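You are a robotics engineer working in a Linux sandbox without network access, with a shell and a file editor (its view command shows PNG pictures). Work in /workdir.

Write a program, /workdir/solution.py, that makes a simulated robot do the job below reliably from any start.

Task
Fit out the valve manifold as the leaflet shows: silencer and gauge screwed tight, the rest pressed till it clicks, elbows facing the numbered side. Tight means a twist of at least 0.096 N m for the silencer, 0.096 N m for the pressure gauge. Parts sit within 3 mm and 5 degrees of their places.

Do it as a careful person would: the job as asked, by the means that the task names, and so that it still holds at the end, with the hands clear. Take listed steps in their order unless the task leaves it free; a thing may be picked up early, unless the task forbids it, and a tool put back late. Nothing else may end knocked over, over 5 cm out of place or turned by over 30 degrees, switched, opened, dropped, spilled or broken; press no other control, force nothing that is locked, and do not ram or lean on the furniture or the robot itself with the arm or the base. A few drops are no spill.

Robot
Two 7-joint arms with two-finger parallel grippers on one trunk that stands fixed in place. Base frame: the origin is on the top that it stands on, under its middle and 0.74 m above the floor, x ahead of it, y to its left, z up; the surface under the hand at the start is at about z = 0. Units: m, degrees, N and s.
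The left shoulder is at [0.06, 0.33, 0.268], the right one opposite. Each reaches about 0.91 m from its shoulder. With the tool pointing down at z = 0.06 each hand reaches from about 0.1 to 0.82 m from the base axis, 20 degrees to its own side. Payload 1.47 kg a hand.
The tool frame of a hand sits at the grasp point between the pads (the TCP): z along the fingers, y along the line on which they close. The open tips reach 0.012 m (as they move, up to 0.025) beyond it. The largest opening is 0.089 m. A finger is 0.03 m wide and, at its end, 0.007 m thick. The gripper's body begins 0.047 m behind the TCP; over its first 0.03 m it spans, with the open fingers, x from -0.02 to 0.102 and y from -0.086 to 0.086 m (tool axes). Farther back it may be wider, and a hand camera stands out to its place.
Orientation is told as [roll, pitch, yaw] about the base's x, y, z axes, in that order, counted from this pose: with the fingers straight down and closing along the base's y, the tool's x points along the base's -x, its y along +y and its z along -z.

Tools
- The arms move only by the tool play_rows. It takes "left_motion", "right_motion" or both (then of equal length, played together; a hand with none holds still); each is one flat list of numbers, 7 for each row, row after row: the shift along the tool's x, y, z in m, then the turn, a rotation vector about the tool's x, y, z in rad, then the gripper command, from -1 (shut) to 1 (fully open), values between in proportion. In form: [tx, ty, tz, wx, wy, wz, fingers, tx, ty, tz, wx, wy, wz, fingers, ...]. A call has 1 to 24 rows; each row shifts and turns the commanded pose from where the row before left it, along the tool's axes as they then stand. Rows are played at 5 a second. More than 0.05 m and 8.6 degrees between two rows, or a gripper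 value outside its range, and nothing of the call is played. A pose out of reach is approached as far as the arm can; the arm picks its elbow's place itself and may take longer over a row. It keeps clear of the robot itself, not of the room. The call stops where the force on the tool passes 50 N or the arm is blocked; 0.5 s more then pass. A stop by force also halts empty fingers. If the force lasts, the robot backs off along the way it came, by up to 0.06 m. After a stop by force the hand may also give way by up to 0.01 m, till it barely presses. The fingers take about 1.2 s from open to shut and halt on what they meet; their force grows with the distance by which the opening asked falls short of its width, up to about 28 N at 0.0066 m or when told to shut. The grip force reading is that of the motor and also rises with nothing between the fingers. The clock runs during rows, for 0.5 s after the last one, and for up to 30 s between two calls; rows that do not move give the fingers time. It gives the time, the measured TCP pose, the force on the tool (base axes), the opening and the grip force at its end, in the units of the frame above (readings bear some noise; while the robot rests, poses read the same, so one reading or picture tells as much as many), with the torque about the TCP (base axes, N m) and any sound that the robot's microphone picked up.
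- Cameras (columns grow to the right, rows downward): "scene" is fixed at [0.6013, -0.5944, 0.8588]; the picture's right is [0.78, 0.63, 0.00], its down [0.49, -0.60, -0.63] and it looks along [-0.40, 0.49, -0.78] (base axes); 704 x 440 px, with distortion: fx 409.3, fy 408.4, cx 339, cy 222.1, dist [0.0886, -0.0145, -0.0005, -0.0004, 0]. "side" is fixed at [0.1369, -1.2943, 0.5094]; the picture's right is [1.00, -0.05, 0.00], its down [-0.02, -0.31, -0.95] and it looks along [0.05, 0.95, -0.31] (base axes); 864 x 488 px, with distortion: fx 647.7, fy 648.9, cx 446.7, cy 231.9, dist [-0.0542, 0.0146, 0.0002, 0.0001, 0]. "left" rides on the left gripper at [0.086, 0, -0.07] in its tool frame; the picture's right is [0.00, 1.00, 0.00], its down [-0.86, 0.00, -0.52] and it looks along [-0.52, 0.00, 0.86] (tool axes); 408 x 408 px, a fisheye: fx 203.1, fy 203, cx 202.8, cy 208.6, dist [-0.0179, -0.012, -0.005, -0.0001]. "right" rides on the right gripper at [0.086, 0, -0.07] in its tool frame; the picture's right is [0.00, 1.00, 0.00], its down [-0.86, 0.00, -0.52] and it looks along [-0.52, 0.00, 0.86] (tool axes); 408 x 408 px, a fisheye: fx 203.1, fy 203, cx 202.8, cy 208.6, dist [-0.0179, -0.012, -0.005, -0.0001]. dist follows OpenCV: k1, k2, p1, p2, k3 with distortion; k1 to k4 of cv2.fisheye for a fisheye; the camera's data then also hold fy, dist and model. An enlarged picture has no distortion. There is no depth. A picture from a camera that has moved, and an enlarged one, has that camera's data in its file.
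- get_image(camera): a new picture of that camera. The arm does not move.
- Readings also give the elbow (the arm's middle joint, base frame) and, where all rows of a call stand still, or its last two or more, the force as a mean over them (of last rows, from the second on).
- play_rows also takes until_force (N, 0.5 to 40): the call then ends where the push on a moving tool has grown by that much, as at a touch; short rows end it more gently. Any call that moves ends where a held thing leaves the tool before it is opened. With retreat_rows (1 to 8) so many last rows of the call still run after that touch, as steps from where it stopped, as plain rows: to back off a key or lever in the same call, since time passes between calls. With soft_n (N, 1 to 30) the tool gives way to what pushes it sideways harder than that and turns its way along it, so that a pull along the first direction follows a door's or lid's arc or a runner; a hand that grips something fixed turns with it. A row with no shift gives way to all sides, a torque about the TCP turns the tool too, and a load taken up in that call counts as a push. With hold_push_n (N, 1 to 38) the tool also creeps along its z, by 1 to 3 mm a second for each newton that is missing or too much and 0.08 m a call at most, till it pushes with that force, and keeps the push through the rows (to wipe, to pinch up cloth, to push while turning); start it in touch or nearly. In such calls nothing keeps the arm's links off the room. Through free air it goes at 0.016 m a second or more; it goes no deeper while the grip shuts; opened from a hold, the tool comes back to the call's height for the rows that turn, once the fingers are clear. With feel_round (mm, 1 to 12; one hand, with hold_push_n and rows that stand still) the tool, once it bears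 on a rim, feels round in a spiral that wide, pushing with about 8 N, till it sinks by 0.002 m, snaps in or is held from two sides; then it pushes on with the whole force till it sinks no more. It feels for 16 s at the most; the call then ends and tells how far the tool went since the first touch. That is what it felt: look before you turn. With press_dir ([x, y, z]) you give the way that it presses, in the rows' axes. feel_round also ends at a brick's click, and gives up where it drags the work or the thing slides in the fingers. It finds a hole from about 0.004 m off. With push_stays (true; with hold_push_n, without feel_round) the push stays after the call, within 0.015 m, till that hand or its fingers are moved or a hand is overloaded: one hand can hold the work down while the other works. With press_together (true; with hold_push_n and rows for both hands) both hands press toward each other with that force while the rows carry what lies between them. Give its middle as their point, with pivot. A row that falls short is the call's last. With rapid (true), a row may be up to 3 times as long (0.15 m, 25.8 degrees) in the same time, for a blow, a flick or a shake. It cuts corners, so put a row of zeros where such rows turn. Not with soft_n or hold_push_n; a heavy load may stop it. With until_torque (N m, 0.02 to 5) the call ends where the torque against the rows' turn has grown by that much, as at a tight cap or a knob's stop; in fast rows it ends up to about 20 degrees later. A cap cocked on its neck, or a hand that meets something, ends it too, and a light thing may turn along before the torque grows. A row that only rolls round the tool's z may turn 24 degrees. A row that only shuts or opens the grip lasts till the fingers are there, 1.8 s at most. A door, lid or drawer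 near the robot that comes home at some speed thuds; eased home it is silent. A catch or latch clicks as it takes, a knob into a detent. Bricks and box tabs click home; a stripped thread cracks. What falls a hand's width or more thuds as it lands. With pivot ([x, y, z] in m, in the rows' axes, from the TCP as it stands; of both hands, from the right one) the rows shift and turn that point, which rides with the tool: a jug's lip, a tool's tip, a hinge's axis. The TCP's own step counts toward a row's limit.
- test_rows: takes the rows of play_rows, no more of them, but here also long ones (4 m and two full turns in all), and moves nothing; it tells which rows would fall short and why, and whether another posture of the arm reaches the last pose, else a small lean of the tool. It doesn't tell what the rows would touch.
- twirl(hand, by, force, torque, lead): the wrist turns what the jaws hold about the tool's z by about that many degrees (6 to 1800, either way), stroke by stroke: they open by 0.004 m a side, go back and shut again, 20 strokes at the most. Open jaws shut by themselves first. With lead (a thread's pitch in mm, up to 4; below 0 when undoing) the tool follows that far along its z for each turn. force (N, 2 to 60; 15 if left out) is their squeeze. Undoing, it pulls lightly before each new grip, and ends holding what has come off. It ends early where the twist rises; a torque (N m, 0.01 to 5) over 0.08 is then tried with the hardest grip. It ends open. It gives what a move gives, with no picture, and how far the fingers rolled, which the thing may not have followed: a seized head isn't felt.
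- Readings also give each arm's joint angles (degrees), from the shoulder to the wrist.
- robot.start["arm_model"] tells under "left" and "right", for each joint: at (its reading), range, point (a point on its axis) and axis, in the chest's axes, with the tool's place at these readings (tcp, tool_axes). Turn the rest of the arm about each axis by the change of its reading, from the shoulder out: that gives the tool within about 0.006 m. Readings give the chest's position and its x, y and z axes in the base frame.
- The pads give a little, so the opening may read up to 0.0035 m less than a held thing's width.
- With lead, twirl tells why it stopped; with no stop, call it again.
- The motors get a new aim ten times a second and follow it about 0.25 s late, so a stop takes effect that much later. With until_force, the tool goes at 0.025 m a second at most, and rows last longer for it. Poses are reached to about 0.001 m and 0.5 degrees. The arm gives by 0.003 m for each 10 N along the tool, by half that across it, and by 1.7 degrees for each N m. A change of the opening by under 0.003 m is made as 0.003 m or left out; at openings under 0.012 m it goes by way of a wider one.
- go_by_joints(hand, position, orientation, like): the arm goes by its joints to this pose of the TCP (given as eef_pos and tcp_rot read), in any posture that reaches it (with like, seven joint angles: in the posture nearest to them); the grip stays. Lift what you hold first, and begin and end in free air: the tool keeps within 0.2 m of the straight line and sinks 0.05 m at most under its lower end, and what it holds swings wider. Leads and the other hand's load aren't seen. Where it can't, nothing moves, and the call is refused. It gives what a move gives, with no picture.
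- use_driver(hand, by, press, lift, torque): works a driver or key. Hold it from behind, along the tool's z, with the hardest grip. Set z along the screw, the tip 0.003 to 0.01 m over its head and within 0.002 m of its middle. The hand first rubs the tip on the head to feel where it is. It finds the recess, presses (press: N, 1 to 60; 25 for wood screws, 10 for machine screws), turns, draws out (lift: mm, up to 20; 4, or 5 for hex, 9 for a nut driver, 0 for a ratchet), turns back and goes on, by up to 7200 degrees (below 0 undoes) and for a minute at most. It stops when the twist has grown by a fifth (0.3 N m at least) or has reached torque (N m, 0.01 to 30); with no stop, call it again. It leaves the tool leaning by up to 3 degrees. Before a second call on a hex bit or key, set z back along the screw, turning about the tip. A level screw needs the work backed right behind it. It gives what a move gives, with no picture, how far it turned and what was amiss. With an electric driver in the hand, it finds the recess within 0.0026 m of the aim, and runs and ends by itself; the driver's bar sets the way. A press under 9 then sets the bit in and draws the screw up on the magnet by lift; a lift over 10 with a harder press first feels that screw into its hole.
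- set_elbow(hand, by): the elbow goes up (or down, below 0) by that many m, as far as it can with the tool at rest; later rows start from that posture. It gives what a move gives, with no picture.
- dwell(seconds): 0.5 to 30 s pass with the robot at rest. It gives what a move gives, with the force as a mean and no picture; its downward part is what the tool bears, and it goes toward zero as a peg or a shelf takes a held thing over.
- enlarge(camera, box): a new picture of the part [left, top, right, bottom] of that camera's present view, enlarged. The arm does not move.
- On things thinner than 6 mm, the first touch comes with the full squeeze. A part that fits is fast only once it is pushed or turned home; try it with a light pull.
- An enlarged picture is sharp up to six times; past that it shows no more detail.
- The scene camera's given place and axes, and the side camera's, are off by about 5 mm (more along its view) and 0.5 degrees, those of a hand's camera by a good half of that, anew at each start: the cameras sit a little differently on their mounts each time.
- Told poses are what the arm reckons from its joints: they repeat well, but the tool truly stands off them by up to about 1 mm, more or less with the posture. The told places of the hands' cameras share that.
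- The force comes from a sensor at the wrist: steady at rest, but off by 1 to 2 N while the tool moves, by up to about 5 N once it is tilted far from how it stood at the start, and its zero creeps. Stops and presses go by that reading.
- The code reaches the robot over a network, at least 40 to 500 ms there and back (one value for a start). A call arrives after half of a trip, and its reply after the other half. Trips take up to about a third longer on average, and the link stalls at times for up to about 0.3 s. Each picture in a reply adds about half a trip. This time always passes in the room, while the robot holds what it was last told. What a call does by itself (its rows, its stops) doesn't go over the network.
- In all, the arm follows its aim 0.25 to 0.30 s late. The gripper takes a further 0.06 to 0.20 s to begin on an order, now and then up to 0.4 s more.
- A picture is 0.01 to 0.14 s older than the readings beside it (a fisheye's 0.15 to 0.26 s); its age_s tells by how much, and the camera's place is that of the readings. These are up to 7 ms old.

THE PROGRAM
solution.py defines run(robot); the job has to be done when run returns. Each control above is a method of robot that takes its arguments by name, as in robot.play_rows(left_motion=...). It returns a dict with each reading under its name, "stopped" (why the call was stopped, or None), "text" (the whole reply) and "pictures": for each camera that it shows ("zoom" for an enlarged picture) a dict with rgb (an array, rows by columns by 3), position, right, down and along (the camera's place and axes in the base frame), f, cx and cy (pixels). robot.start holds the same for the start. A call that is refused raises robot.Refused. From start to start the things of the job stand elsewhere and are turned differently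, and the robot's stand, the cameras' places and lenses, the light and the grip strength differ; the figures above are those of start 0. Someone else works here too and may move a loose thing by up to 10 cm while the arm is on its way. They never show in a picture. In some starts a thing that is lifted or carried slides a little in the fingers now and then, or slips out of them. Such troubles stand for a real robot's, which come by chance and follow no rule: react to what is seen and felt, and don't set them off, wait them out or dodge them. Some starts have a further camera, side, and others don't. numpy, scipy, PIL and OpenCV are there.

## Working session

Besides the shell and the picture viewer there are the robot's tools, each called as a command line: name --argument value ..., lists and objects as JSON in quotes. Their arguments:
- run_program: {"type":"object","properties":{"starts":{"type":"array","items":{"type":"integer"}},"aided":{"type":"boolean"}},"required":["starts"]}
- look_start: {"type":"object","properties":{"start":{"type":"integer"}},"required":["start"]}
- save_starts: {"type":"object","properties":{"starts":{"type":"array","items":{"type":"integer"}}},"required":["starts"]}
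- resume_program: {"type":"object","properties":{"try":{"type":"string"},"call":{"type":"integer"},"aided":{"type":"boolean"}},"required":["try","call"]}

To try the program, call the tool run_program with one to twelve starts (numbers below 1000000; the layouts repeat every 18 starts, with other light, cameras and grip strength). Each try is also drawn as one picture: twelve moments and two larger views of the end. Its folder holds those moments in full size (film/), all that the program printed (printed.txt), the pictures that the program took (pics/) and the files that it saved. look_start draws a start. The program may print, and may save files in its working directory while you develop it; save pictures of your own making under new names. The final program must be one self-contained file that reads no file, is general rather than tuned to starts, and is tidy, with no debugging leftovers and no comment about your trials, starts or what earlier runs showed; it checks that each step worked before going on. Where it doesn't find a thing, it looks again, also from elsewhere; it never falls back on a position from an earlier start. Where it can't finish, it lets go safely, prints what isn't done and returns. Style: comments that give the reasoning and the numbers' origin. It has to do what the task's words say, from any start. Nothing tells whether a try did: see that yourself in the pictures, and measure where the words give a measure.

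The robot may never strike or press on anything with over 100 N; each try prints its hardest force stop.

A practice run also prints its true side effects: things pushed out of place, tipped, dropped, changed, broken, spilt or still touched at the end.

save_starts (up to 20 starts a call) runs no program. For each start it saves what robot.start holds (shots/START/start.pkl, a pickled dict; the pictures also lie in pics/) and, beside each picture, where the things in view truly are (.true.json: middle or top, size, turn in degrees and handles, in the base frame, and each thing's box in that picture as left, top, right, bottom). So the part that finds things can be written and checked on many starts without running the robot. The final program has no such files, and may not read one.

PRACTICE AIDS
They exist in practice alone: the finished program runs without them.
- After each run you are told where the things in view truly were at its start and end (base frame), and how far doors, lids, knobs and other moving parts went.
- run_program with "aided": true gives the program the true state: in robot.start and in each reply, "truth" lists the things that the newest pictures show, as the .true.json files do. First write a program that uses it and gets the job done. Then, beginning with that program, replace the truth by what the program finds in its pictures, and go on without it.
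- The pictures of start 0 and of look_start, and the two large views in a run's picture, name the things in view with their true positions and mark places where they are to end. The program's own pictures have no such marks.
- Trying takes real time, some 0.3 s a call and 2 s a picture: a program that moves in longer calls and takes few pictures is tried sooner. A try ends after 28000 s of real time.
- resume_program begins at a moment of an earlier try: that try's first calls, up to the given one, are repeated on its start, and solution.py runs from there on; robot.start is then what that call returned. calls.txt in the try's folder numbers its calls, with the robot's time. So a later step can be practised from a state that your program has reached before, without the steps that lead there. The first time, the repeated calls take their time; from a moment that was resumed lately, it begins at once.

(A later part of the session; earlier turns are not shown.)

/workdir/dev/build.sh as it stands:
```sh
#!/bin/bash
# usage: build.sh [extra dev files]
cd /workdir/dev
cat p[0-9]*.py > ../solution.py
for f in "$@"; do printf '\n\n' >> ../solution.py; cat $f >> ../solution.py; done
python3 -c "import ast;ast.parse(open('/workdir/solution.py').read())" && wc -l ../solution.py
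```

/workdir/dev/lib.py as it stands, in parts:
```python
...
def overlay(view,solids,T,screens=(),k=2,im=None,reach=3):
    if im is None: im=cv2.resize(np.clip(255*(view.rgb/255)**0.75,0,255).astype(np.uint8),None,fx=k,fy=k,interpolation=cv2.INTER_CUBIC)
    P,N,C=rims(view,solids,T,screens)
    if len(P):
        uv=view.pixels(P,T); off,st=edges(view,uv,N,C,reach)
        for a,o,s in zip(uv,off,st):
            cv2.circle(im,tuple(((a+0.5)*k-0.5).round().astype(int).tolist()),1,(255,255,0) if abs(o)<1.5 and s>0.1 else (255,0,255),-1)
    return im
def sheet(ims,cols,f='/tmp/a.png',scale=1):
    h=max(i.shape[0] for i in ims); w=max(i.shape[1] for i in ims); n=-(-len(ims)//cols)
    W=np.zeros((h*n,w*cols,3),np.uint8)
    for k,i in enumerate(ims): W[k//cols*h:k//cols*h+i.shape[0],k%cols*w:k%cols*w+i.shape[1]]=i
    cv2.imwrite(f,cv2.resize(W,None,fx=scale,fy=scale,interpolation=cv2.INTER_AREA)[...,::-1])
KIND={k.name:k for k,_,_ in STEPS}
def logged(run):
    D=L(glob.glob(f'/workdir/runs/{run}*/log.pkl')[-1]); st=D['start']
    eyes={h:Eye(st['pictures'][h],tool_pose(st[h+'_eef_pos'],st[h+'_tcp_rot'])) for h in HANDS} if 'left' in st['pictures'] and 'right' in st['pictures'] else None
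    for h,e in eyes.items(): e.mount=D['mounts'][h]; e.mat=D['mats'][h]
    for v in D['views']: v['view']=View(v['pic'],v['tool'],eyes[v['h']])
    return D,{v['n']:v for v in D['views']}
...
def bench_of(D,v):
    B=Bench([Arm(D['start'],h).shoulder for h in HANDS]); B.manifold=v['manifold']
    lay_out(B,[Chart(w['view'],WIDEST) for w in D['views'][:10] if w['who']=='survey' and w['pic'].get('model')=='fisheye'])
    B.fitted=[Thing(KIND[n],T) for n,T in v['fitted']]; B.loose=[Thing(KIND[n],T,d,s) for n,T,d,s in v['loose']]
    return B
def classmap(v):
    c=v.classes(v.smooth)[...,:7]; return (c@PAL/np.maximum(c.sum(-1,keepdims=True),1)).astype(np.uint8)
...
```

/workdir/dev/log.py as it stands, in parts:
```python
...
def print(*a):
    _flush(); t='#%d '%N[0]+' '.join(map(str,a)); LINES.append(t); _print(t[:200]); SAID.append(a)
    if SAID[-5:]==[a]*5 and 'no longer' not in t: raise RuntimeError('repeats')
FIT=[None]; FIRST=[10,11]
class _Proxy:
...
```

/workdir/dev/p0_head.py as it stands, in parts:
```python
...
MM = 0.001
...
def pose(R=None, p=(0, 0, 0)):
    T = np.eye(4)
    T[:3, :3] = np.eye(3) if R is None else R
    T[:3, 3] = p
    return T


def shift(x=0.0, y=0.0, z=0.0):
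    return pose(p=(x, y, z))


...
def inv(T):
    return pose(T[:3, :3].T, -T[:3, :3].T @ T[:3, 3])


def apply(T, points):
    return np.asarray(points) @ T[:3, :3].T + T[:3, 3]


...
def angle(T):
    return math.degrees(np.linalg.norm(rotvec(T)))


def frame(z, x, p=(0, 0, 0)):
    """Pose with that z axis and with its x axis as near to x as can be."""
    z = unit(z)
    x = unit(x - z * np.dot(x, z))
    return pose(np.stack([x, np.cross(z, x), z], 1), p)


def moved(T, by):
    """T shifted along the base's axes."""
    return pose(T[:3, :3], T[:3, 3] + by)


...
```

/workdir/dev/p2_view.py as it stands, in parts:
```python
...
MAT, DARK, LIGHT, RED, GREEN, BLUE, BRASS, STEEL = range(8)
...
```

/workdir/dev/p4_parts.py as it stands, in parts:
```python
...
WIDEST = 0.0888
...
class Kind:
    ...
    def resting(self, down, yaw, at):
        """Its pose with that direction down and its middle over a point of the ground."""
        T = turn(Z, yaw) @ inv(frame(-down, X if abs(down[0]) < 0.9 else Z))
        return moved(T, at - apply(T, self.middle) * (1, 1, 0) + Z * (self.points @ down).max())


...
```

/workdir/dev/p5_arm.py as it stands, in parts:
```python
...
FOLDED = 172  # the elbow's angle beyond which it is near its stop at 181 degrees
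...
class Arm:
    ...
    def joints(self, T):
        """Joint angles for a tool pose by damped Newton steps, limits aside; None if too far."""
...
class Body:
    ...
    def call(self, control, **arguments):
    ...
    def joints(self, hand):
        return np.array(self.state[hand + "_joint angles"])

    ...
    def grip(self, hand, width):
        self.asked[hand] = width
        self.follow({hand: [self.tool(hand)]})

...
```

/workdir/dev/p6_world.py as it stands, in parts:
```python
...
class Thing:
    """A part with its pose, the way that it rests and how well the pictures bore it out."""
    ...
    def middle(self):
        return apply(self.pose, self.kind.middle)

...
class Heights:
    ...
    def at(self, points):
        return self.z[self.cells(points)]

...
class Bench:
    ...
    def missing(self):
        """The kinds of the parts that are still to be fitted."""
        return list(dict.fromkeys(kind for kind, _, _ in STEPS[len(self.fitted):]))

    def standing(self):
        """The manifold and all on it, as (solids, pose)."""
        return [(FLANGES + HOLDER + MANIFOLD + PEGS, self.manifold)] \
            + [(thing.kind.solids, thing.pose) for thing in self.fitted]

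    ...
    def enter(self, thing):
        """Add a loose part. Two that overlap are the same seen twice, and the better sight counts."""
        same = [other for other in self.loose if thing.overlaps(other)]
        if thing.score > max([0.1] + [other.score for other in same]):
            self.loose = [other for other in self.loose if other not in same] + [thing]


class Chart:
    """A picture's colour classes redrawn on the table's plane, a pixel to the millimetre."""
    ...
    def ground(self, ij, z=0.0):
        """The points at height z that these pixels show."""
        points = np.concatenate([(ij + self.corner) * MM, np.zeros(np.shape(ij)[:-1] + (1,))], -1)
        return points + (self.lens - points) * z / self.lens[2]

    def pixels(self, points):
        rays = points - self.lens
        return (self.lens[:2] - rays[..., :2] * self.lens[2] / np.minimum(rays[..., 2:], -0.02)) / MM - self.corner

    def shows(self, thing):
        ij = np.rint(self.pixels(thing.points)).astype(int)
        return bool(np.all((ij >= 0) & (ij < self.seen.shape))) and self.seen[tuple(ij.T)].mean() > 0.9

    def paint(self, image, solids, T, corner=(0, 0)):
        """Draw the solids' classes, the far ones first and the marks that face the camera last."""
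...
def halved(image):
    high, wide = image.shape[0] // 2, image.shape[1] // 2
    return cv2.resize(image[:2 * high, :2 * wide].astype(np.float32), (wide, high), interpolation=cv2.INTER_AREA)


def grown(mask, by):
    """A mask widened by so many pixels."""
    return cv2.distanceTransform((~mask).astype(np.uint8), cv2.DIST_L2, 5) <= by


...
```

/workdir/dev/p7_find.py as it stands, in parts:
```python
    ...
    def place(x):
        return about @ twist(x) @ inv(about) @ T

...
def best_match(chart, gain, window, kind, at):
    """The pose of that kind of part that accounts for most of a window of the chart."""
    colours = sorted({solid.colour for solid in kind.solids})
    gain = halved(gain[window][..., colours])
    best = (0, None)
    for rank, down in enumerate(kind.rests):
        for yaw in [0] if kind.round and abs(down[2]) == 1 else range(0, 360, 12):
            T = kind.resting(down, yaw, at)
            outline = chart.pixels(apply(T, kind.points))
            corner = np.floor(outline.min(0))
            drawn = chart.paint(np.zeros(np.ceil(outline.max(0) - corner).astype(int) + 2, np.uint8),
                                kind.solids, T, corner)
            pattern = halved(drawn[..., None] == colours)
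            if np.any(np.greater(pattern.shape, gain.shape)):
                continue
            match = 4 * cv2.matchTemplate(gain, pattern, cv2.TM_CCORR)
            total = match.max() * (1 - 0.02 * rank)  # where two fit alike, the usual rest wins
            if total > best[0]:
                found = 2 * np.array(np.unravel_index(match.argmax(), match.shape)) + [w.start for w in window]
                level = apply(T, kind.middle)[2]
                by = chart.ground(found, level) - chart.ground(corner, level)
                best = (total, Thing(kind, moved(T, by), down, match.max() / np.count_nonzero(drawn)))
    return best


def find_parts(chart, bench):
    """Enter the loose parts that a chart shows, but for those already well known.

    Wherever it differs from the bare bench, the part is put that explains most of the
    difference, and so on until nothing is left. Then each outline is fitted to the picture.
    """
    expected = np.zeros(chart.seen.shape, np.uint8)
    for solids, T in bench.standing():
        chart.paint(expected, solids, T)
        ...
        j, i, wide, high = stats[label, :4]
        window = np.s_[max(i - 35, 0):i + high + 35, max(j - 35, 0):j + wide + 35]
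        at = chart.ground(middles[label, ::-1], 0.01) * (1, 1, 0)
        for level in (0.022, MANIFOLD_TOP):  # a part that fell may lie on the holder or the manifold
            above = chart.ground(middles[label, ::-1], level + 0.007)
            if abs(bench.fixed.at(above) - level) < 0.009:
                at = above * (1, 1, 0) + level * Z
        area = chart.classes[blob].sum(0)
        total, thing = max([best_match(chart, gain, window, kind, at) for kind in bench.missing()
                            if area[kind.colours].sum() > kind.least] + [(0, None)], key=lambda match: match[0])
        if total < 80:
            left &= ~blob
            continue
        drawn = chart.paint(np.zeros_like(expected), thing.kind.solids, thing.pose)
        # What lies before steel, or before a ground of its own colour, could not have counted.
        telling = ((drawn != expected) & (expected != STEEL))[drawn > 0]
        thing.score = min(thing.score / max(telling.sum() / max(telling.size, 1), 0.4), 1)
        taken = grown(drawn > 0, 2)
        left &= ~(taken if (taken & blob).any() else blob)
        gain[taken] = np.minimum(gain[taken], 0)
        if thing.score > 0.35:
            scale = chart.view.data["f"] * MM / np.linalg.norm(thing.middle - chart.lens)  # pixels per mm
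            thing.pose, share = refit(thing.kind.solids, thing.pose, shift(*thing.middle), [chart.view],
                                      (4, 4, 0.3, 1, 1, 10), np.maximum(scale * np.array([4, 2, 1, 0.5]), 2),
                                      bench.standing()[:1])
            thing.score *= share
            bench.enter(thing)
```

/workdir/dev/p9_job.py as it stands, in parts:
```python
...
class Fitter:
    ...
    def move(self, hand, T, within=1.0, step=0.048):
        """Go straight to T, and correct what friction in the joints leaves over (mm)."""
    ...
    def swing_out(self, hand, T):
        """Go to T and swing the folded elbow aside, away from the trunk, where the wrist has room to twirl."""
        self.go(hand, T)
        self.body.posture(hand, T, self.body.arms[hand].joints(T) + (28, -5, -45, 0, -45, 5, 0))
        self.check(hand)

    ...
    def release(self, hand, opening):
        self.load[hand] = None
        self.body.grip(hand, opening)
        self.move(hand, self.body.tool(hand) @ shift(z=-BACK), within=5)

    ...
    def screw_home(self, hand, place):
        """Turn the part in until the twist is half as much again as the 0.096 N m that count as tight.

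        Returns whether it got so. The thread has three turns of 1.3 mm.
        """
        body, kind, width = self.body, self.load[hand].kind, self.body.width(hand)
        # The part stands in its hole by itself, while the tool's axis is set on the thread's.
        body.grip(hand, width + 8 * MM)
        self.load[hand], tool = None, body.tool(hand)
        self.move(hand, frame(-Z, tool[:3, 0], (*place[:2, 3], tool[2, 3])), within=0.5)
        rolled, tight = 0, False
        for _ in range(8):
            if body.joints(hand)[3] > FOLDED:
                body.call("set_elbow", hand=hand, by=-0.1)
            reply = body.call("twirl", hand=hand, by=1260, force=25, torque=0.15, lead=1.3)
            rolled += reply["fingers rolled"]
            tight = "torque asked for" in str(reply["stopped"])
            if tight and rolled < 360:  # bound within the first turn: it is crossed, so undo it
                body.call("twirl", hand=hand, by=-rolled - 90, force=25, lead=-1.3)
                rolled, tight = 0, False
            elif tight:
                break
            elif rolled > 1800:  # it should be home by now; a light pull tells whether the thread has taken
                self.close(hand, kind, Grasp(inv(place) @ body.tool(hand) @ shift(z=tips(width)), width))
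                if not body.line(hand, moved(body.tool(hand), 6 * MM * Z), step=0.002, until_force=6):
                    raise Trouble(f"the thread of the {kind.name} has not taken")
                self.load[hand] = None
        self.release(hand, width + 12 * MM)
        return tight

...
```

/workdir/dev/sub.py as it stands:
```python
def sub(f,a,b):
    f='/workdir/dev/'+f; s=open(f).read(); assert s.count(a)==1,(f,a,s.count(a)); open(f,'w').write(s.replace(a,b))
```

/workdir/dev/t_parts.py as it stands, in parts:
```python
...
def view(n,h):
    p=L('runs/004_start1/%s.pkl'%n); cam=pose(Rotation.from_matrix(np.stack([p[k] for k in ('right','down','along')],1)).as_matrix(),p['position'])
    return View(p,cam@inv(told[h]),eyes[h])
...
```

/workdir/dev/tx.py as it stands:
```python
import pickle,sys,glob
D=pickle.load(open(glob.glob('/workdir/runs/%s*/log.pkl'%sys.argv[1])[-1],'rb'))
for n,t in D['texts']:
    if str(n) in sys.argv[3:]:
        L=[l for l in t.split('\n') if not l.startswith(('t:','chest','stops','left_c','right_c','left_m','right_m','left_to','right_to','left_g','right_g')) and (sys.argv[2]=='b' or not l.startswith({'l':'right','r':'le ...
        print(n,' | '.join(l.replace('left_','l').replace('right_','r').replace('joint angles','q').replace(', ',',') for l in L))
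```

```bash
cd /workdir/dev; python3 tx.py 026_start87 r 110 118 119 120; python3 tx.py 026_start87 l 107 119; python3 tx.py 026_start86 l 92 93;  cat > /tmp/q.py <<'E'
exec(open('/workdir/dev/lib.py').read())
np.set_printoptions(suppress=True,linewidth=150)
D,V=logged('026_start87')
_bm=best_match
def best_match(chart,gain,window,kind,at):
    r=_bm(chart,gain,window,kind,at); print('bm',kind.name,at.round(3),round(r[0]),r[1] and (r[1].middle.round(3),r[1].down.round(1),round(r[1].score,2))); return r
_rf=refit
def refit(*a,**k):
    r=_rf(*a,**k); print('share',r[1]); return r
ims=[]
for n in (33,):
    v=V[n]; B=bench_of(D,v); ch=Chart(v['view'],WIDEST)
    print([(t.kind.name,t.middle.round(3),t.down.round(1)) for t in B.loose if t.kind.name=='silencer'])
    B.loose=[t for t in B.loose if not ch.shows(t) and t.kind.name!='silencer']; find_parts(ch,B)
    th=[t for t in B.loose if t.kind.name=='silencer'][0]; w=v['view']
    ims+=[overlay(w,th.kind.solids,inv(w.camera)@th.pose,k=1),classmap(w)]
sheet(ims,4,scale=1)
E
python3 /tmp/q.py
```

```text
110 reef_pos: [0.2483,-0.3679,0.1962] | rtcp_rot: [0.1,0.0,179.8] | rq: [18.6,-67.9,-24.0,165.2,-22.5,81.5,12.8] | relbow: [-0.173,-0.4312,0.4228]
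118 reef_pos: [0.2489,-0.3681,0.0736] | rtcp_rot: [-0.1,0.3,-179.6] | rq: [31.2,-72.7,-61.6,177.6,-61.1,73.5,28.7] | relbow: [-0.1491,-0.5111,0.379]
119 reef_pos: [0.2494,-0.3684,0.0726] | rtcp_rot: [0.2,0.2,40.7] | rq: [-22.0,-48.3,17.4,181.5,17.7,47.0,116.7] | relbow: [-0.1058,-0.246,0.5001] | stopped: the arm was blocked (arm near the robot's body); the commanded pose is now the measured one | fingers rolled: 362.0 | strokes: 6
120 reef_pos: [0.2495,-0.3684,0.0727] | rtcp_rot: [0.1,0.2,40.7] | rq: [-22.0,-48.3,17.5,181.5,17.7,47.0,116.8] | relbow: [-0.1058,-0.246,0.5001] | right hand out of reach,approached as far as the arm can: row 1
107 leef_pos: [0.3348,0.7349,0.2995] | ltcp_rot: [0.1,-0.1,90.2] | lq: [-57.9,2.0,2.2,102.9,-0.2,75.2,-145.5] | lelbow: [0.0951,0.3821,0.559]
119 leef_pos: [0.3349,0.7348,0.2994] | ltcp_rot: [0.1,0.0,90.1] | lq: [-57.9,2.0,2.2,102.9,-0.2,75.2,-145.5] | lelbow: [0.0951,0.3821,0.559] | stopped: the arm was blocked (arm near the robot's body); the commanded pose is now the measured one | fingers rolled: 362.0 | strokes: 6
92 leef_pos: [0.2499,0.2286,0.075] | ltcp_rot: [-0.1,-0.1,180.0] | lq: [78.1,-66.6,-64.4,172.7,-61.7,70.0,71.0] | lelbow: [0.0531,0.5941,0.4049]
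93 leef_pos: [0.25,0.2282,0.0721] | ltcp_rot: [0.2,0.1,57.4] | lq: [48.4,-41.0,-29.1,176.9,-27.3,43.9,-76.6] | lelbow: [-0.0259,0.465,0.5188] | fingers rolled: 1064.0 | strokes: 8 | stopped: the twist at the wrist rose to the torque asked for
[('silencer', array([ 0.371, -0.408,  0.01 ]), array([0., 1., 0.]))]
bm silencer [ 0.373 -0.406  0.   ] 626 (array([ 0.375, -0.415,  0.022]), array([-0., -0., -1.]), np.float64(0.8))
share 0.42073866724967957
```

View /tmp/a.png

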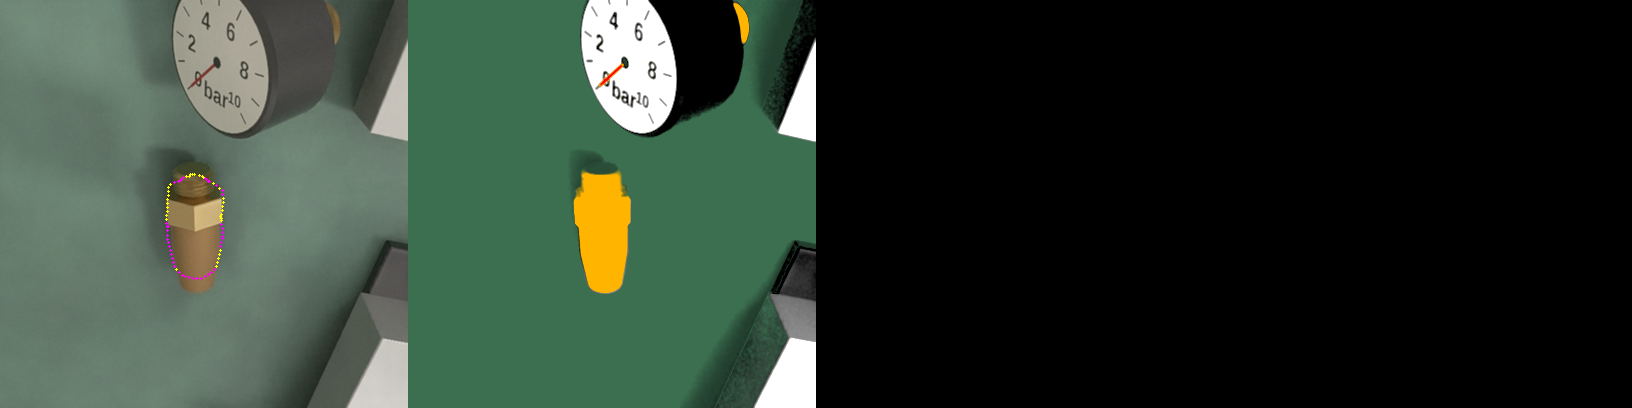

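```bash
cd /workdir/dev; cat > e12.py <<'E'
def run(robot):
    def show(tag,r):
        print(tag,'q',np.round(r['right_joint angles']).astype(int).tolist(),'p',r['right_eef_pos'],'yaw',r['right_tcp_rot'],r.get('fingers rolled'),r.get('strokes'),str(r['stopped'])[:50],[l[-22:] for l in r['text'].split('\n') if 'joints allow' in l],'t',r['t'])
    for k in range(12):
        r=robot.twirl(hand='right',by=(60,90,120)[min(k//2,2)],force=25,torque=0.15,lead=1.3); show('tw',r)
        if r['stopped']: break
        r=robot.set_elbow(hand='right',by=-0.1); show('  el',r)
E
./build.sh e12.py
```

```text
1636 ../solution.py
```

resume_program --try "026_start87" --call 118 --aided true

```text
start 87: the program ran to its end; ended at 476 s after 23 calls; force stops 0; side effects: none; picture: runs/027_start87/film.png
truly, at the start (base frame, m): solenoid valve middle [0.358, 0.247, 0.01], turned 33.0 degrees; solenoid valve middle [0.396, -0.139, 0.01], turned -18.0 degrees; solenoid valve middle [0.283, 0.128, 0.01], turned -68.0 degrees; blanking plate middle [0.24, 0.015, 0.009], turned 89.0 degrees; solenoid valve middle [0.495, 0.053, 0.01], turned -67.0 degrees; elbow fitting middle [0.306, -0.726, 0.007], turned 67.0 degrees; elbow fitting middle [0.339, -0.295, 0.007], turned 159.0 degrees; elbow fitting middle [0.054, -0.507, 0.007], turned -175.0 degrees; elbow fitting middle [0.191, -0.42, 0.014], turned 166.0 degrees; port stopper middle [0.146, -0.593, 0.007], turned -109.0 degrees; pressure gauge middle [0.368, -0.471, 0.016], turned 178.0 degrees; silencer middle [0.374, -0.408, 0.008], turned -165.0 degrees; leaflet middle [0.607, -0.313, 0.133], turned -98.0 degrees
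truly, at the end (base frame, m): solenoid valve middle [0.358, 0.247, 0.01], turned 33.0 degrees; solenoid valve middle [0.396, -0.139, 0.01], turned -18.0 degrees; solenoid valve middle [0.283, 0.128, 0.01], turned -68.0 degrees; blanking plate middle [0.24, 0.015, 0.009], turned 89.0 degrees; solenoid valve middle [0.495, 0.053, 0.01], turned -67.0 degrees; elbow fitting middle [0.306, -0.726, 0.007], turned 67.0 degrees; elbow fitting middle [0.339, -0.295, 0.007], turned 159.0 degrees; elbow fitting middle [0.054, -0.507, 0.007], turned -175.0 degrees; elbow fitting middle [0.191, -0.42, 0.014], turned 166.0 degrees; port stopper middle [0.146, -0.593, 0.007], turned -109.0 degrees; pressure gauge middle [0.368, -0.471, 0.016], turned 178.0 degrees; silencer middle [0.25, -0.368, 0.046], turned -178.0 degrees; undrilled tube middle [0.34, 0.8, 0.03], turned -90.0 degrees; undrilled tube middle [0.4, 0.8, 0.03], turned -90.0 degrees; leaflet middle [0.607, -0.313, 0.133], turned -98.0 degrees; supply carton middle [0.675, 0.64, 0.05], turned -94.0 degrees
, -0.3672, 0.0728] yaw [-0.2, 0.3, 120.6] None None None [] t 293.4
tw q [9, -52, -32, 181, -33, 51, 129] p [0.2491, -0.3668, 0.0724] yaw [-0.2, 0.0, 60.3] 60.0 1 None [] t 300.1
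  el q [30, -70, -60, 178, -60, 71, 148] p [0.2499, -0.367, 0.0727] yaw [-0.3, -0.3, 60.3] None None None [] t 301.4
tw q [21, -59, -49, 179, -49, 59, 170] p [0.25, -0.3677, 0.0719] yaw [-0.4, 0.0, 30.3] 90.0 2 None [] t 316.1
  el q [22, -60, -50, 179, -50, 60, 171] p [0.25, -0.3678, 0.072] yaw [-0.4, -0.1, 30.2] None None None [] t 317.3
tw q [14, -54, -39, 180, -40, 53, 134] p [0.2498, -0.3674, 0.0715] yaw [-0.5, 0.4, 60.2] 90.0 2 None [] t 338.5
  el q [32, -72, -62, 178, -62, 74, 150] p [0.25, -0.3672, 0.0716] yaw [-0.6, 0.2, 60.2] None None None [] t 339.8
tw q [16, -55, -42, 180, -43, 55, 137] p [0.2497, -0.3679, 0.0714] yaw [-0.3, 0.5, 59.9] 120.0 2 None [] t 361.6
  el q [33, -72, -63, 177, -62, 74, 151] p [0.2498, -0.3679, 0.0715] yaw [-0.3, 0.4, 59.9] None None None [] t 362.9
tw q [14, -53, -39, 180, -40, 53, 134] p [0.2496, -0.368, 0.0707] yaw [-0.1, 0.4, 60.0] 120.0 2 None [] t 377.9
  el q [33, -72, -63, 177, -62, 74, 150] p [0.2499, -0.3678, 0.0708] yaw [-0.2, 0.3, 60.0] None None None [] t 379.2
tw q [14, -52, -39, 180, -40, 53, 134] p [0.2499, -0.3677, 0.0702] yaw [0.2, 0.3, 60.2] 120.0 2 None [] t 394.3
  el q [34, -72, -63, 177, -63, 74, 150] p [0.2502, -0.3676, 0.0704] yaw [0.1, 0.2, 60.2] None None None [] t 395.6
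tw q [23, -58, -51, 178, -50, 60, 142] p [0.2499, -0.3678, 0.0699] yaw [0.4, 0.6, 60.3] 120.0 2 None [] t 411.1
  el q [37, -78, -67, 176, -66, 80, 153] p [0.2499, -0.3675, 0.0696] yaw [0.3, 0.0, 60.1] None None None [] t 412.3
tw q [15, -52, -40, 180, -40, 53, 134] p [0.25, -0.3679, 0.0691] yaw [0.5, 0.5, 60.4] 120.0 2 None [] t 427.4
  el q [34, -72, -64, 177, -62, 74, 150] p [0.2504, -0.3678, 0.0693] yaw [0.4, 0.4, 60.4] None None None [] t 428.7
tw q [15, -51, -40, 180, -40, 53, 134] p [0.2498, -0.3677, 0.0691] yaw [0.8, 0.5, 60.2] 120.0 2 None [] t 444.0
  el q [34, -71, -64, 176, -62, 74, 150] p [0.2501, -0.3676, 0.0692] yaw [0.8, 0.4, 60.2] None None None [] t 445.3
tw q [4, -47, -24, 181, -25, 47, 124] p [0.2503, -0.3677, 0.0686] yaw [0.7, 0.4, 60.2] 120.0 2 None [] t 461.4
  el q [32, -68, -62, 177, -60, 70, 149] p [0.2499, -0.3677, 0.0687] yaw [0.6, 0.3, 60.2] None None None [] t 462.8
tw q [29, -64, -58, 178, -57, 66, 161] p [0.2505, -0.3677, 0.0686] yaw [0.4, 0.4, 45.4] 1.0 2 the twist at the wrist rose to the torque asked fo [] t 475.8
```

```bash
cd /workdir/dev; python3 - <<'E'
import re
s=open('p7_find.py').read()
a=s.index('def best_match'); b=s.index('def find_parts')
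s=s[:a]+'''def best_match(chart, gain, window, kind, down, at):
    """The pose of a part, resting with that side down, that accounts for most of a window of the chart."""
    colours = sorted({solid.colour for solid in kind.solids})
    gain = halved(gain[window][..., colours])
    best = (0, None)
    for yaw in [0] if kind.round and abs(down[2]) == 1 else range(0, 360, 12):
        T = kind.resting(down, yaw, at)
        outline = chart.pixels(apply(T, kind.points))
        corner = np.floor(outline.min(0))
        drawn = chart.paint(np.zeros(np.ceil(outline.max(0) - corner).astype(int) + 2, np.uint8), kind.solids, T, corner)
        pattern = halved(drawn[..., None] == colours)
        if np.any(np.greater(pattern.shape, gain.shape)):
            continue
        match = 4 * cv2.matchTemplate(gain, pattern, cv2.TM_CCORR)
        if match.max() > best[0]:
            found = 2 * np.array(np.unravel_index(match.argmax(), match.shape)) + [w.start for w in window]
            level = apply(T, kind.middle)[2]
            by = chart.ground(found, level) - chart.ground(corner, level)
            best = (match.max(), Thing(kind, moved(T, by), down))
    return best


def borne_out(chart, expected, thing, total):
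    """Fit a matched part's outline to the picture and give it its score. Returns the share found."""
    drawn = chart.paint(np.zeros_like(expected), thing.kind.solids, thing.pose)
    # What lies before steel, or before a ground of its own colour, could not have added to the total.
    telling = np.count_nonzero((drawn > 0) & (drawn != expected) & (expected != STEEL))
    thing.score, share = min(total / max(telling, 0.4 * np.count_nonzero(drawn), 1), 1), 0
    if thing.score > 0.35:
        scale = chart.view.data["f"] * MM / np.linalg.norm(thing.middle - chart.lens)  # pixels per mm
        thing.pose, share = refit(thing.kind.solids, thing.pose, shift(*thing.middle), [chart.view],
                                  (4, 4, 0.3, 1, 1, 10), np.maximum(scale * np.array([4, 2, 1, 0.5]), 2), SCREENS)
    thing.score *= share
    return share


'''+s[b:]
a=s.index('        total, thing = max([best_match')
s=s[:a]+'''        matches = []
        for kind in bench.missing():
            for rank, down in enumerate(kind.rests if area[kind.colours].sum() > kind.least else []):
                total, thing = best_match(chart, gain, window, kind, down, at)
                matches.append((total * (1 - 0.02 * rank), thing))  # where two fit alike, the usual rest wins
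        matches.sort(key=lambda match: -match[0])
        if not matches or matches[0][0] < 80:
            left &= ~blob
            continue
        # Between poses that cover nearly the same patch, the outlines decide.
        _, thing = max([(total, thing) for total, thing in matches[:3] if total > 0.85 * matches[0][0]],
                       key=lambda match: match[0] * (0.3 + borne_out(chart, bench, expected, *match)))
        taken = grown(chart.paint(np.zeros_like(expected), thing.kind.solids, thing.pose) > 0, 2)
        left &= ~(taken if (taken & blob).any() else blob)
        gain[taken] = np.minimum(gain[taken], 0)
        bench.enter(thing)


'''
s=s.replace('def borne_out(chart, expected, thing, total):','def borne_out(chart, bench, expected, total, thing):').replace('''np.maximum(scale * np.array([4, 2, 1, 0.5]), 2), SCREENS)''','''np.maximum(scale * np.array([4, 2, 1, 0.5]), 2),
                                  bench.standing()[:1])''')
s=s.replace('''        drawn = chart.paint(np.zeros(np.ceil(outline.max(0) - corner).astype(int) + 2, np.uint8), kind.solids, T, corner)
''','''        drawn = chart.paint(np.zeros(np.ceil(outline.max(0) - corner).astype(int) + 2, np.uint8),
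                            kind.solids, T, corner)
''')
open('p7_find.py','w').write(s)
E
cat > t_lk.py <<'E'
exec(open('/workdir/dev/t_find.py').read().split("if __name__")[0])
import re,multiprocessing as mp
def rk(t): return [i for i,r in enumerate(t.kind.rests) if np.allclose(r,t.down)][0]
def one(f):
    run=f.split('/')[-2]; D,V=logged(run); out=[]; B=None; n=0; sc=[]
    for k,v in enumerate(D['views'][:-1]):
        if v['who']!='look': continue
        if B is None: B=bench_of(D,v)
        B.fitted=[Thing(KIND[a],T) for a,T in v['fitted']]; B.loose=[Thing(KIND[a],T,d,s) for a,T,d,s in v['loose']]
        ch=Chart(v['view'],WIDEST); c=ch.ground(np.array(ch.seen.shape)/2)
        if not B.loose: continue
        th=min(B.loose,key=lambda t:np.linalg.norm(v['view'].pixels(t.middle[None])[0]-v['view'].rgb.shape[0]/2))
        B.loose=[t for t in B.loose if t is not th and not ch.shows(t)]; find_parts(ch,B); n+=1
        new=[t for t in B.loose if t.kind is th.kind and ch.shows(t)]
        t=min(new,key=lambda t:np.linalg.norm(t.middle-th.middle),default=None)
        if t: sc.append(t.score)
        if t is None or rk(t)!=rk(th) or t.score<0.35 or (angle(inv(t.pose)@th.pose)>25 and not(t.kind.round and abs(t.down[2])==1)): out.append('#%d %s r%d %.2f -> %s'%(v['n'],th.kind.name,rk(th),th.score,t and 'r%d %.2f %.0fmm %.0fd'%(rk(t),t.score,1000*np.linalg.norm(t.middle-th.middle),angle(inv(t.pose)@th.pose))))
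    return '%s %d looks: %s'%(run,n,'; '.join(out))
if __name__=='__main__':
    with mp.Pool(2) as p:
        for r in p.imap(one,[f for pat in sys.argv[1:] for f in sorted(glob.glob('/workdir/runs/%s*/log.pkl'%pat))]): print(r,flush=True)
E
time python3 t_lk.py 021 024 026 025_start89
```

```text
021_start72 21 looks: #305 elbow r0 0.22 -> None; #419 elbow r0 0.26 -> None
024_start83 26 looks: #518 silencer r0 1.00 -> r0 0.77 18mm 32d; #526 silencer r0 1.00 -> r0 0.84 17mm 28d
024_start86 5 looks: 
024_start87 24 looks: 
024_start89 6 looks: 
026_start46 3 looks: #32 silencer r0 0.76 -> r0 0.66 2mm 175d
026_start47 4 looks: 
026_start86 2 looks: #70 gauge r0 0.57 -> r0 0.23 3mm 2d
026_start87 3 looks: #33 silencer r0 0.88 -> r1 0.36 16mm 90d; #67 silencer r0 0.71 -> r0 0.83 2mm 177d
025_start89 4 looks: 
real	0m58.835s
user	1m45.297s
sys	0m3.575s
```

```bash
cd /workdir/dev; cat > /tmp/q.py <<'E'
exec(open('/workdir/dev/lib.py').read())
np.set_printoptions(suppress=True,linewidth=150)
D,V=logged('026_start87')
_bm=best_match; TH=[]
def best_match(chart,gain,window,kind,down,at):
    r=_bm(chart,gain,window,kind,down,at); TH.append(r[1]); print('bm',kind.name,at.round(3),round(r[0]),r[1] and (r[1].middle.round(3),r[1].down.round(1),r[1].pose[:3,2].round(2))); return r
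_rf=refit
def refit(*a,**k):
    r=_rf(*a,**k); print('share',r[1]); return r
ims=[]
for n in (33,):
    v=V[n]; B=bench_of(D,v); ch=Chart(v['view'],WIDEST)
    B.loose=[t for t in B.loose if not ch.shows(t) and t.kind.name!='silencer']; find_parts(ch,B)
    w=v['view']
    for th in TH[:2]: ims+=[overlay(w,th.kind.solids,inv(w.camera)@th.pose,k=2)[250:650,250:550]]
sheet(ims,2,scale=1)
E
python3 /tmp/q.py
```

```text
bm silencer [ 0.373 -0.406  0.   ] 621 (array([ 0.373, -0.408,  0.01 ]), array([0., 1., 0.]), array([ 0.21, -0.98,  0.  ]))
bm silencer [ 0.373 -0.406  0.   ] 638 (array([ 0.375, -0.415,  0.022]), array([-0., -0., -1.]), array([0., 0., 1.]))
bm silencer [ 0.373 -0.406  0.   ] 604 (array([ 0.376, -0.415,  0.022]), array([0., 0., 1.]), array([ 0.,  0., -1.]))
share 0.42073866724967957
share 0.36053407192230225
share 0.28622758388519287
```

View /tmp/a.png

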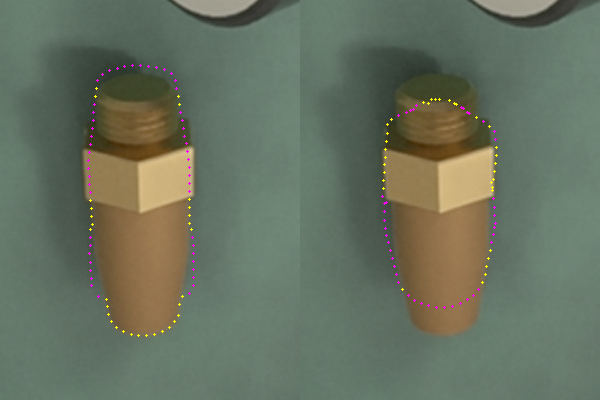

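```bash
cd /workdir/dev; python3 - <<'E'
from sub import sub
sub('p7_find.py','''def best_match(chart, gain, window, kind, down, at):
    """The pose of a part, resting with that side down, that accounts for most of a window of the chart."""
''','''def best_matches(chart, gain, window, kind, down, at):
    """The pose with that side down that accounts for most of a window of the chart, and the best reversed one.

    Each comes after the total that it accounts for.
    """
''')
sub('p7_find.py','''    best = (0, None)
    for yaw in''','''    matches = []
    for yaw in''')
sub('p7_find.py','''        if match.max() > best[0]:
            found = 2 * np.array(np.unravel_index(match.argmax(), match.shape)) + [w.start for w in window]
            level = apply(T, kind.middle)[2]
            by = chart.ground(found, level) - chart.ground(corner, level)
            best = (match.max(), Thing(kind, moved(T, by), down))
    return best
''','''        found = 2 * np.array(np.unravel_index(match.argmax(), match.shape)) + [w.start for w in window]
        level = apply(T, kind.middle)[2]
        by = chart.ground(found, level) - chart.ground(corner, level)
        matches.append((match.max(), Thing(kind, moved(T, by), down)))
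    matches.sort(key=lambda match: -match[0])
    return matches[:1] + [match for match in matches if angle(inv(match[1].pose) @ matches[0][1].pose) > 120][:1]
''')
sub('p7_find.py','''                total, thing = best_match(chart, gain, window, kind, down, at)
                matches.append((total * (1 - 0.02 * rank), thing))  # where two fit alike, the usual rest wins
''','''                matches += [(total * (1 - 0.02 * rank), thing)  # where two fit alike, the usual rest wins
                            for total, thing in best_matches(chart, gain, window, kind, down, at)]
''')
sub('p7_find.py',"in matches[:3] if","in matches[:5] if")
s=open('p9_job.py').read()
a=s.index('        body.grip(hand, width + 8 * MM)\n        self.load[hand], tool'); b=s.index('            rolled += reply')
s=s[:a]+'''        body.grip(hand, width + 8 * MM)
        self.load[hand], tool = None, body.tool(hand)
        tool = frame(-Z, tool[:3, 0], (*place[:2, 3], tool[2, 3]))
        self.move(hand, tool, within=0.5)
        rolled, tight, cramped = 0, False, body.arms[hand].joints(tool)[3] > FOLDED
        for _ in range(24):
            if cramped:  # twirling draws the elbow in again, so it is swung out for each third of a turn
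                body.call("set_elbow", hand=hand, by=-0.1)
            reply = body.call("twirl", hand=hand, by=120 if cramped else 1260, force=25, torque=0.15, lead=1.3)
'''+s[b:]
open('p9_job.py','w').write(s)
sub('p9_job.py','''            elif tight:
                break
''','''            elif tight or rolled > 3600:
                break
            elif reply["stopped"]:  # the arm has run out of room
                self.release(hand, width + 12 * MM)
                self.swing_out(hand, moved(tool, 0.12 * Z))
                self.move(hand, moved(tool, 0.02 * Z))
                self.move(hand, tool, within=0.5)
                cramped = True
''')
E
time python3 t_lk.py 021 024 026 025_start89; python3 - <<'E'
import pickle,glob,collections
c=collections.Counter()
for f in glob.glob('/workdir/runs/02*/log.pkl'):
    for n,t in pickle.load(open(f,'rb')).get('texts',[]):
        if 'fingers rolled' in t: c[str([l[:90] for l in t.split('\n') if l.startswith('stopped')])]+=1
print(c)
E
```

```text
021_start72 21 looks: #305 elbow r0 0.22 -> None; #419 elbow r0 0.26 -> None
024_start83 26 looks: #518 silencer r0 1.00 -> r0 0.77 18mm 32d; #526 silencer r0 1.00 -> r0 0.84 17mm 28d
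024_start86 5 looks: 
024_start87 24 looks: 
024_start89 6 looks: 
026_start46 3 looks: #32 silencer r0 0.76 -> r0 0.66 2mm 175d
026_start47 4 looks: 
026_start86 2 looks: #70 gauge r0 0.57 -> r0 0.23 3mm 2d
026_start87 3 looks: #67 silencer r0 0.71 -> r0 0.83 2mm 177d
025_start89 4 looks: 
Counter({"['stopped: the wrist has no room to roll']": 21, "['stopped: the twist at the wrist rose to the torque asked for']": 19, "['stopped: the arm has no room for the strokes']": 12, '[]': 9, '["stopped: the arm was blocked (arm near the robot\'s body); the commanded pose is now the me"]': 1})
real	1m5.943s
user	1m56.023s
sys	0m3.610s
```

```bash
cd /workdir/dev; python3 - <<'E'
from sub import sub
sub('log.py',"FIRST=[10,11]","FIRST=[]")
E
./build.sh log.py
```

```text
1736 ../solution.py
```

run_program --starts '[105,104,107,102]'

```text
start 105: the program ran to its end; ended at 760 s after 316 calls; force stops 0; side effects: none; picture: runs/028_start105/film.png
truly, at the start (base frame, m): solenoid valve middle [0.358, 0.247, 0.01], turned 33.0 degrees; solenoid valve middle [0.396, -0.139, 0.01], turned -18.0 degrees; solenoid valve middle [0.283, 0.128, 0.01], turned -68.0 degrees; blanking plate middle [0.24, 0.015, 0.009], turned 89.0 degrees; solenoid valve middle [0.495, 0.053, 0.01], turned -67.0 degrees; elbow fitting middle [0.306, -0.726, 0.007], turned 67.0 degrees; elbow fitting middle [0.339, -0.295, 0.007], turned 159.0 degrees; elbow fitting middle [0.054, -0.507, 0.007], turned -175.0 degrees; elbow fitting middle [0.191, -0.42, 0.014], turned 166.0 degrees; port stopper middle [0.146, -0.593, 0.007], turned -109.0 degrees; pressure gauge middle [0.368, -0.471, 0.016], turned 178.0 degrees; silencer middle [0.374, -0.408, 0.008], turned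 -165.0 degrees; leaflet middle [0.607, -0.313, 0.133], turned -98.0 degrees
truly, at the end (base frame, m): solenoid valve middle [0.27, -0.22, 0.055], turned -90.0 degrees; solenoid valve middle [0.27, -0.174, 0.056], turned -89.0 degrees; solenoid valve middle [0.27, -0.13, 0.055], turned -90.0 degrees; blanking plate middle [0.27, -0.265, 0.042], turned -90.0 degrees; solenoid valve middle [0.27, -0.309, 0.056], turned -90.0 degrees; elbow fitting middle [0.306, -0.726, 0.007], turned 67.0 degrees; elbow fitting middle [0.339, -0.295, 0.007], turned 159.0 degrees; elbow fitting middle [0.054, -0.507, 0.007], turned -175.0 degrees; elbow fitting middle [0.191, -0.42, 0.014], turned 166.0 degrees; port stopper middle [0.146, -0.593, 0.007], turned -109.0 degrees; pressure gauge middle [0.368, -0.471, 0.016], turned 178.0 degrees; silencer middle [0.374, -0.408, 0.008], turned -165.0 degrees; undrilled tube middle [0.34, 0.8, 0.03], turned -90.0 degrees; undrilled tube middle [0.4, 0.8, 0.03], turned -90.0 degrees; supply carton middle [0.675, -0.73, 0.05], turned -94.0 degrees; supply carton middle [0.675, 0.64, 0.05], turned -94.0 degrees
#149 green valve at station 5: the green valve is no longer in the right hand
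#220 green valve at station 5: the green valve does not go into its place
#310 blanking plate at station 4: the blanking plate is in its place but does not click
#316 Not done: blanking plate at station 4, elbow in port 1, elbow in port 2, elbow in port 3, elbow in port 5, stopper in port 4, silencer in the right-hand hole, gauge in the left-hand hole
#316 cpu 98

start 104: the program ran to its end; ended at 2284 s after 834 calls; force stops 0; side effects: none; picture: runs/028_start104/film.png
truly, at the start (base frame, m): solenoid valve middle [0.289, 0.441, 0.01], turned -103.0 degrees; solenoid valve middle [0.356, 0.13, 0.01], turned -56.0 degrees; solenoid valve middle [0.408, 0.525, 0.01], turned -120.0 degrees; blanking plate middle [0.193, 0.317, 0.009], turned -2.0 degrees; solenoid valve middle [0.117, 0.553, 0.01], turned -162.0 degrees; elbow fitting middle [0.159, 0.057, 0.007], turned 103.0 degrees; elbow fitting middle [0.253, -0.126, 0.009], turned -106.0 degrees; elbow fitting middle [0.156, -0.289, 0.007], turned 9.0 degrees; elbow fitting middle [0.465, -0.064, 0.007], turned 176.0 degrees; port stopper middle [0.309, -0.427, 0.007], turned -105.0 degrees; pressure gauge middle [0.33, 0.02, 0.02], turned -73.0 degrees; silencer middle [0.36, -0.244, 0.008], turned -111.0 degrees; leaflet middle [0.565, 0.216, 0.133], turned -80.0 degrees; supply carton middle [0.675, -0.43, 0.05], turned -94.0 degrees
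truly, at the end (base frame, m): solenoid valve middle [0.27, 0.17, 0.056], turned -91.0 degrees; solenoid valve middle [0.27, 0.125, 0.056], turned -90.0 degrees; solenoid valve middle [0.27, 0.08, 0.055], turned -90.0 degrees; blanking plate middle [0.27, 0.035, 0.041], turned -90.0 degrees; solenoid valve middle [0.27, -0.01, 0.055], turned -90.0 degrees; elbow fitting middle [0.197, 0.125, 0.044], turned -90.0 degrees; elbow fitting middle [0.198, 0.17, 0.044], turned -91.0 degrees; elbow fitting middle [0.197, -0.01, 0.044], turned -90.0 degrees; elbow fitting middle [0.198, 0.08, 0.044], turned -89.0 degrees; port stopper middle [0.205, 0.035, 0.04], turned -172.0 degrees; pressure gauge middle [0.25, 0.228, 0.044], turned -66.0 degrees; silencer middle [0.25, -0.068, 0.046], turned -173.0 degrees; arbor flange middle [0.32, -1.035, 0.006], turned -90.0 degrees; bench bin middle [0.675, -0.79, 0.03], turned -87.0 degrees
#398 elbow in port 3: the elbow sits askew in the fingers
#575 stopper in port 4: the left hand does not get to [0.2  0.04 0.09]
#687 silencer in the right-hand hole: the left hand does not get to [ 0.25 -0.07  0.08]
#774 gauge in the left-hand hole: the left hand does not get to [0.25 0.23 0.08]
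#834 All parts are fitted.
#834 cpu 337

start 107: the program ran to its end; ended at 1628 s after 606 calls; force stops 0; side effects: none; picture: runs/028_start107/film.png
truly, at the start (base frame, m): solenoid valve middle [0.138, 0.723, 0.01], turned 141.0 degrees; solenoid valve middle [0.121, 0.452, 0.01], turned 30.0 degrees; solenoid valve middle [0.336, 0.563, 0.01], turned -119.0 degrees; blanking plate middle [0.23, 0.575, 0.009], turned -155.0 degrees; solenoid valve middle [0.317, 0.439, 0.01], turned 7.0 degrees; elbow fitting middle [0.061, -0.1, 0.007], turned 46.0 degrees; elbow fitting middle [0.067, -0.192, 0.007], turned -176.0 degrees; elbow fitting middle [0.155, 0.155, 0.007], turned -154.0 degrees; elbow fitting middle [0.357, 0.196, 0.007], turned 104.0 degrees; port stopper middle [0.092, 0.026, 0.007], turned 129.0 degrees; pressure gauge middle [0.262, -0.036, 0.016], turned 0.0 degrees; silencer middle [0.343, 0.112, 0.008], turned 40.0 degrees; leaflet middle [0.597, 0.176, 0.133], turned -107.0 degrees; bench bin middle [0.675, 0.69, 0.03], turned -87.0 degrees
truly, at the end (base frame, m): solenoid valve middle [0.269, 0.18, 0.056], turned -90.0 degrees; solenoid valve middle [0.27, 0.225, 0.055], turned -90.0 degrees; solenoid valve middle [0.269, 0.27, 0.056], turned -91.0 degrees; blanking plate middle [0.27, 0.135, 0.041], turned -90.0 degrees; solenoid valve middle [0.27, 0.09, 0.055], turned -90.0 degrees; elbow fitting middle [0.197, 0.27, 0.044], turned -90.0 degrees; elbow fitting middle [0.198, 0.09, 0.044], turned -90.0 degrees; elbow fitting middle [0.197, 0.18, 0.044], turned -90.0 degrees; elbow fitting middle [0.197, 0.225, 0.044], turned -90.0 degrees; port stopper middle [0.205, 0.135, 0.04], turned -78.0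 degrees; pressure gauge middle [0.25, 0.328, 0.044], turned -4.0 degrees; silencer middle [0.25, 0.032, 0.046], turned -176.0 degrees; arbor flange middle [0.32, -0.935, 0.006], turned -90.0 degrees; arbor middle [0.32, -1.04, 0.099], turned -78.0 degrees; arbor flange middle [0.21, -1.04, 0.006], turned -90.0 degrees; bench bin middle [0.675, 0.69, 0.03], turned -87.0 degrees
#606 All parts are fitted.
#606 cpu 123

start 102: the program ran to its end; ended at 1600 s after 588 calls; force stops 0; side effects: none; picture: runs/028_start102/film.png
truly, at the start (base frame, m): solenoid valve middle [0.406, 0.44, 0.01], turned 108.0 degrees; solenoid valve middle [0.113, 0.433, 0.01], turned -154.0 degrees; solenoid valve middle [0.383, 0.126, 0.01], turned -132.0 degrees; blanking plate middle [0.304, 0.437, 0.009], turned 41.0 degrees; solenoid valve middle [0.356, 0.61, 0.01], turned -43.0 degrees; elbow fitting middle [0.087, -0.192, 0.007], turned 48.0 degrees; elbow fitting middle [0.114, -0.058, 0.007], turned -36.0 degrees; elbow fitting middle [0.169, -0.344, 0.007], turned -130.0 degrees; elbow fitting middle [0.134, 0.036, 0.007], turned 68.0 degrees; port stopper middle [0.435, -0.28, 0.007], turned -85.0 degrees; pressure gauge middle [0.388, 0.031, 0.02], turned 154.0 degrees; silencer middle [0.4, -0.076, 0.008], turned -88.0 degrees; leaflet middle [0.567, 0.041, 0.133], turned -91.0 degrees
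truly, at the end (base frame, m): solenoid valve middle [0.27, 0.27, 0.055], turned -90.0 degrees; solenoid valve middle [0.27, 0.225, 0.055], turned -90.0 degrees; solenoid valve middle [0.27, 0.18, 0.056], turned -89.0 degrees; blanking plate middle [0.27, 0.135, 0.041], turned -90.0 degrees; solenoid valve middle [0.27, 0.09, 0.055], turned -90.0 degrees; elbow fitting middle [0.198, 0.18, 0.044], turned -90.0 degrees; elbow fitting middle [0.198, 0.09, 0.044], turned -90.0 degrees; elbow fitting middle [0.197, 0.27, 0.044], turned -90.0 degrees; elbow fitting middle [0.197, 0.225, 0.044], turned -90.0 degrees; port stopper middle [0.205, 0.135, 0.04], turned -89.0 degrees; pressure gauge middle [0.25, 0.328, 0.044], turned 158.0 degrees; silencer middle [0.25, 0.032, 0.046], turned -175.0 degrees; arbor flange middle [0.32, -0.935, 0.006], turned -90.0 degrees; arbor middle [0.32, -1.04, 0.099], turned -78.0 degrees; arbor flange middle [0.21, -1.04, 0.006], turned -90.0 degrees; bench bin middle [0.675, -0.69, 0.03], turned -87.0 degrees
#479 silencer in the right-hand hole: the silencer is no longer in the right hand
#588 All parts are fitted.
#588 cpu 103
```

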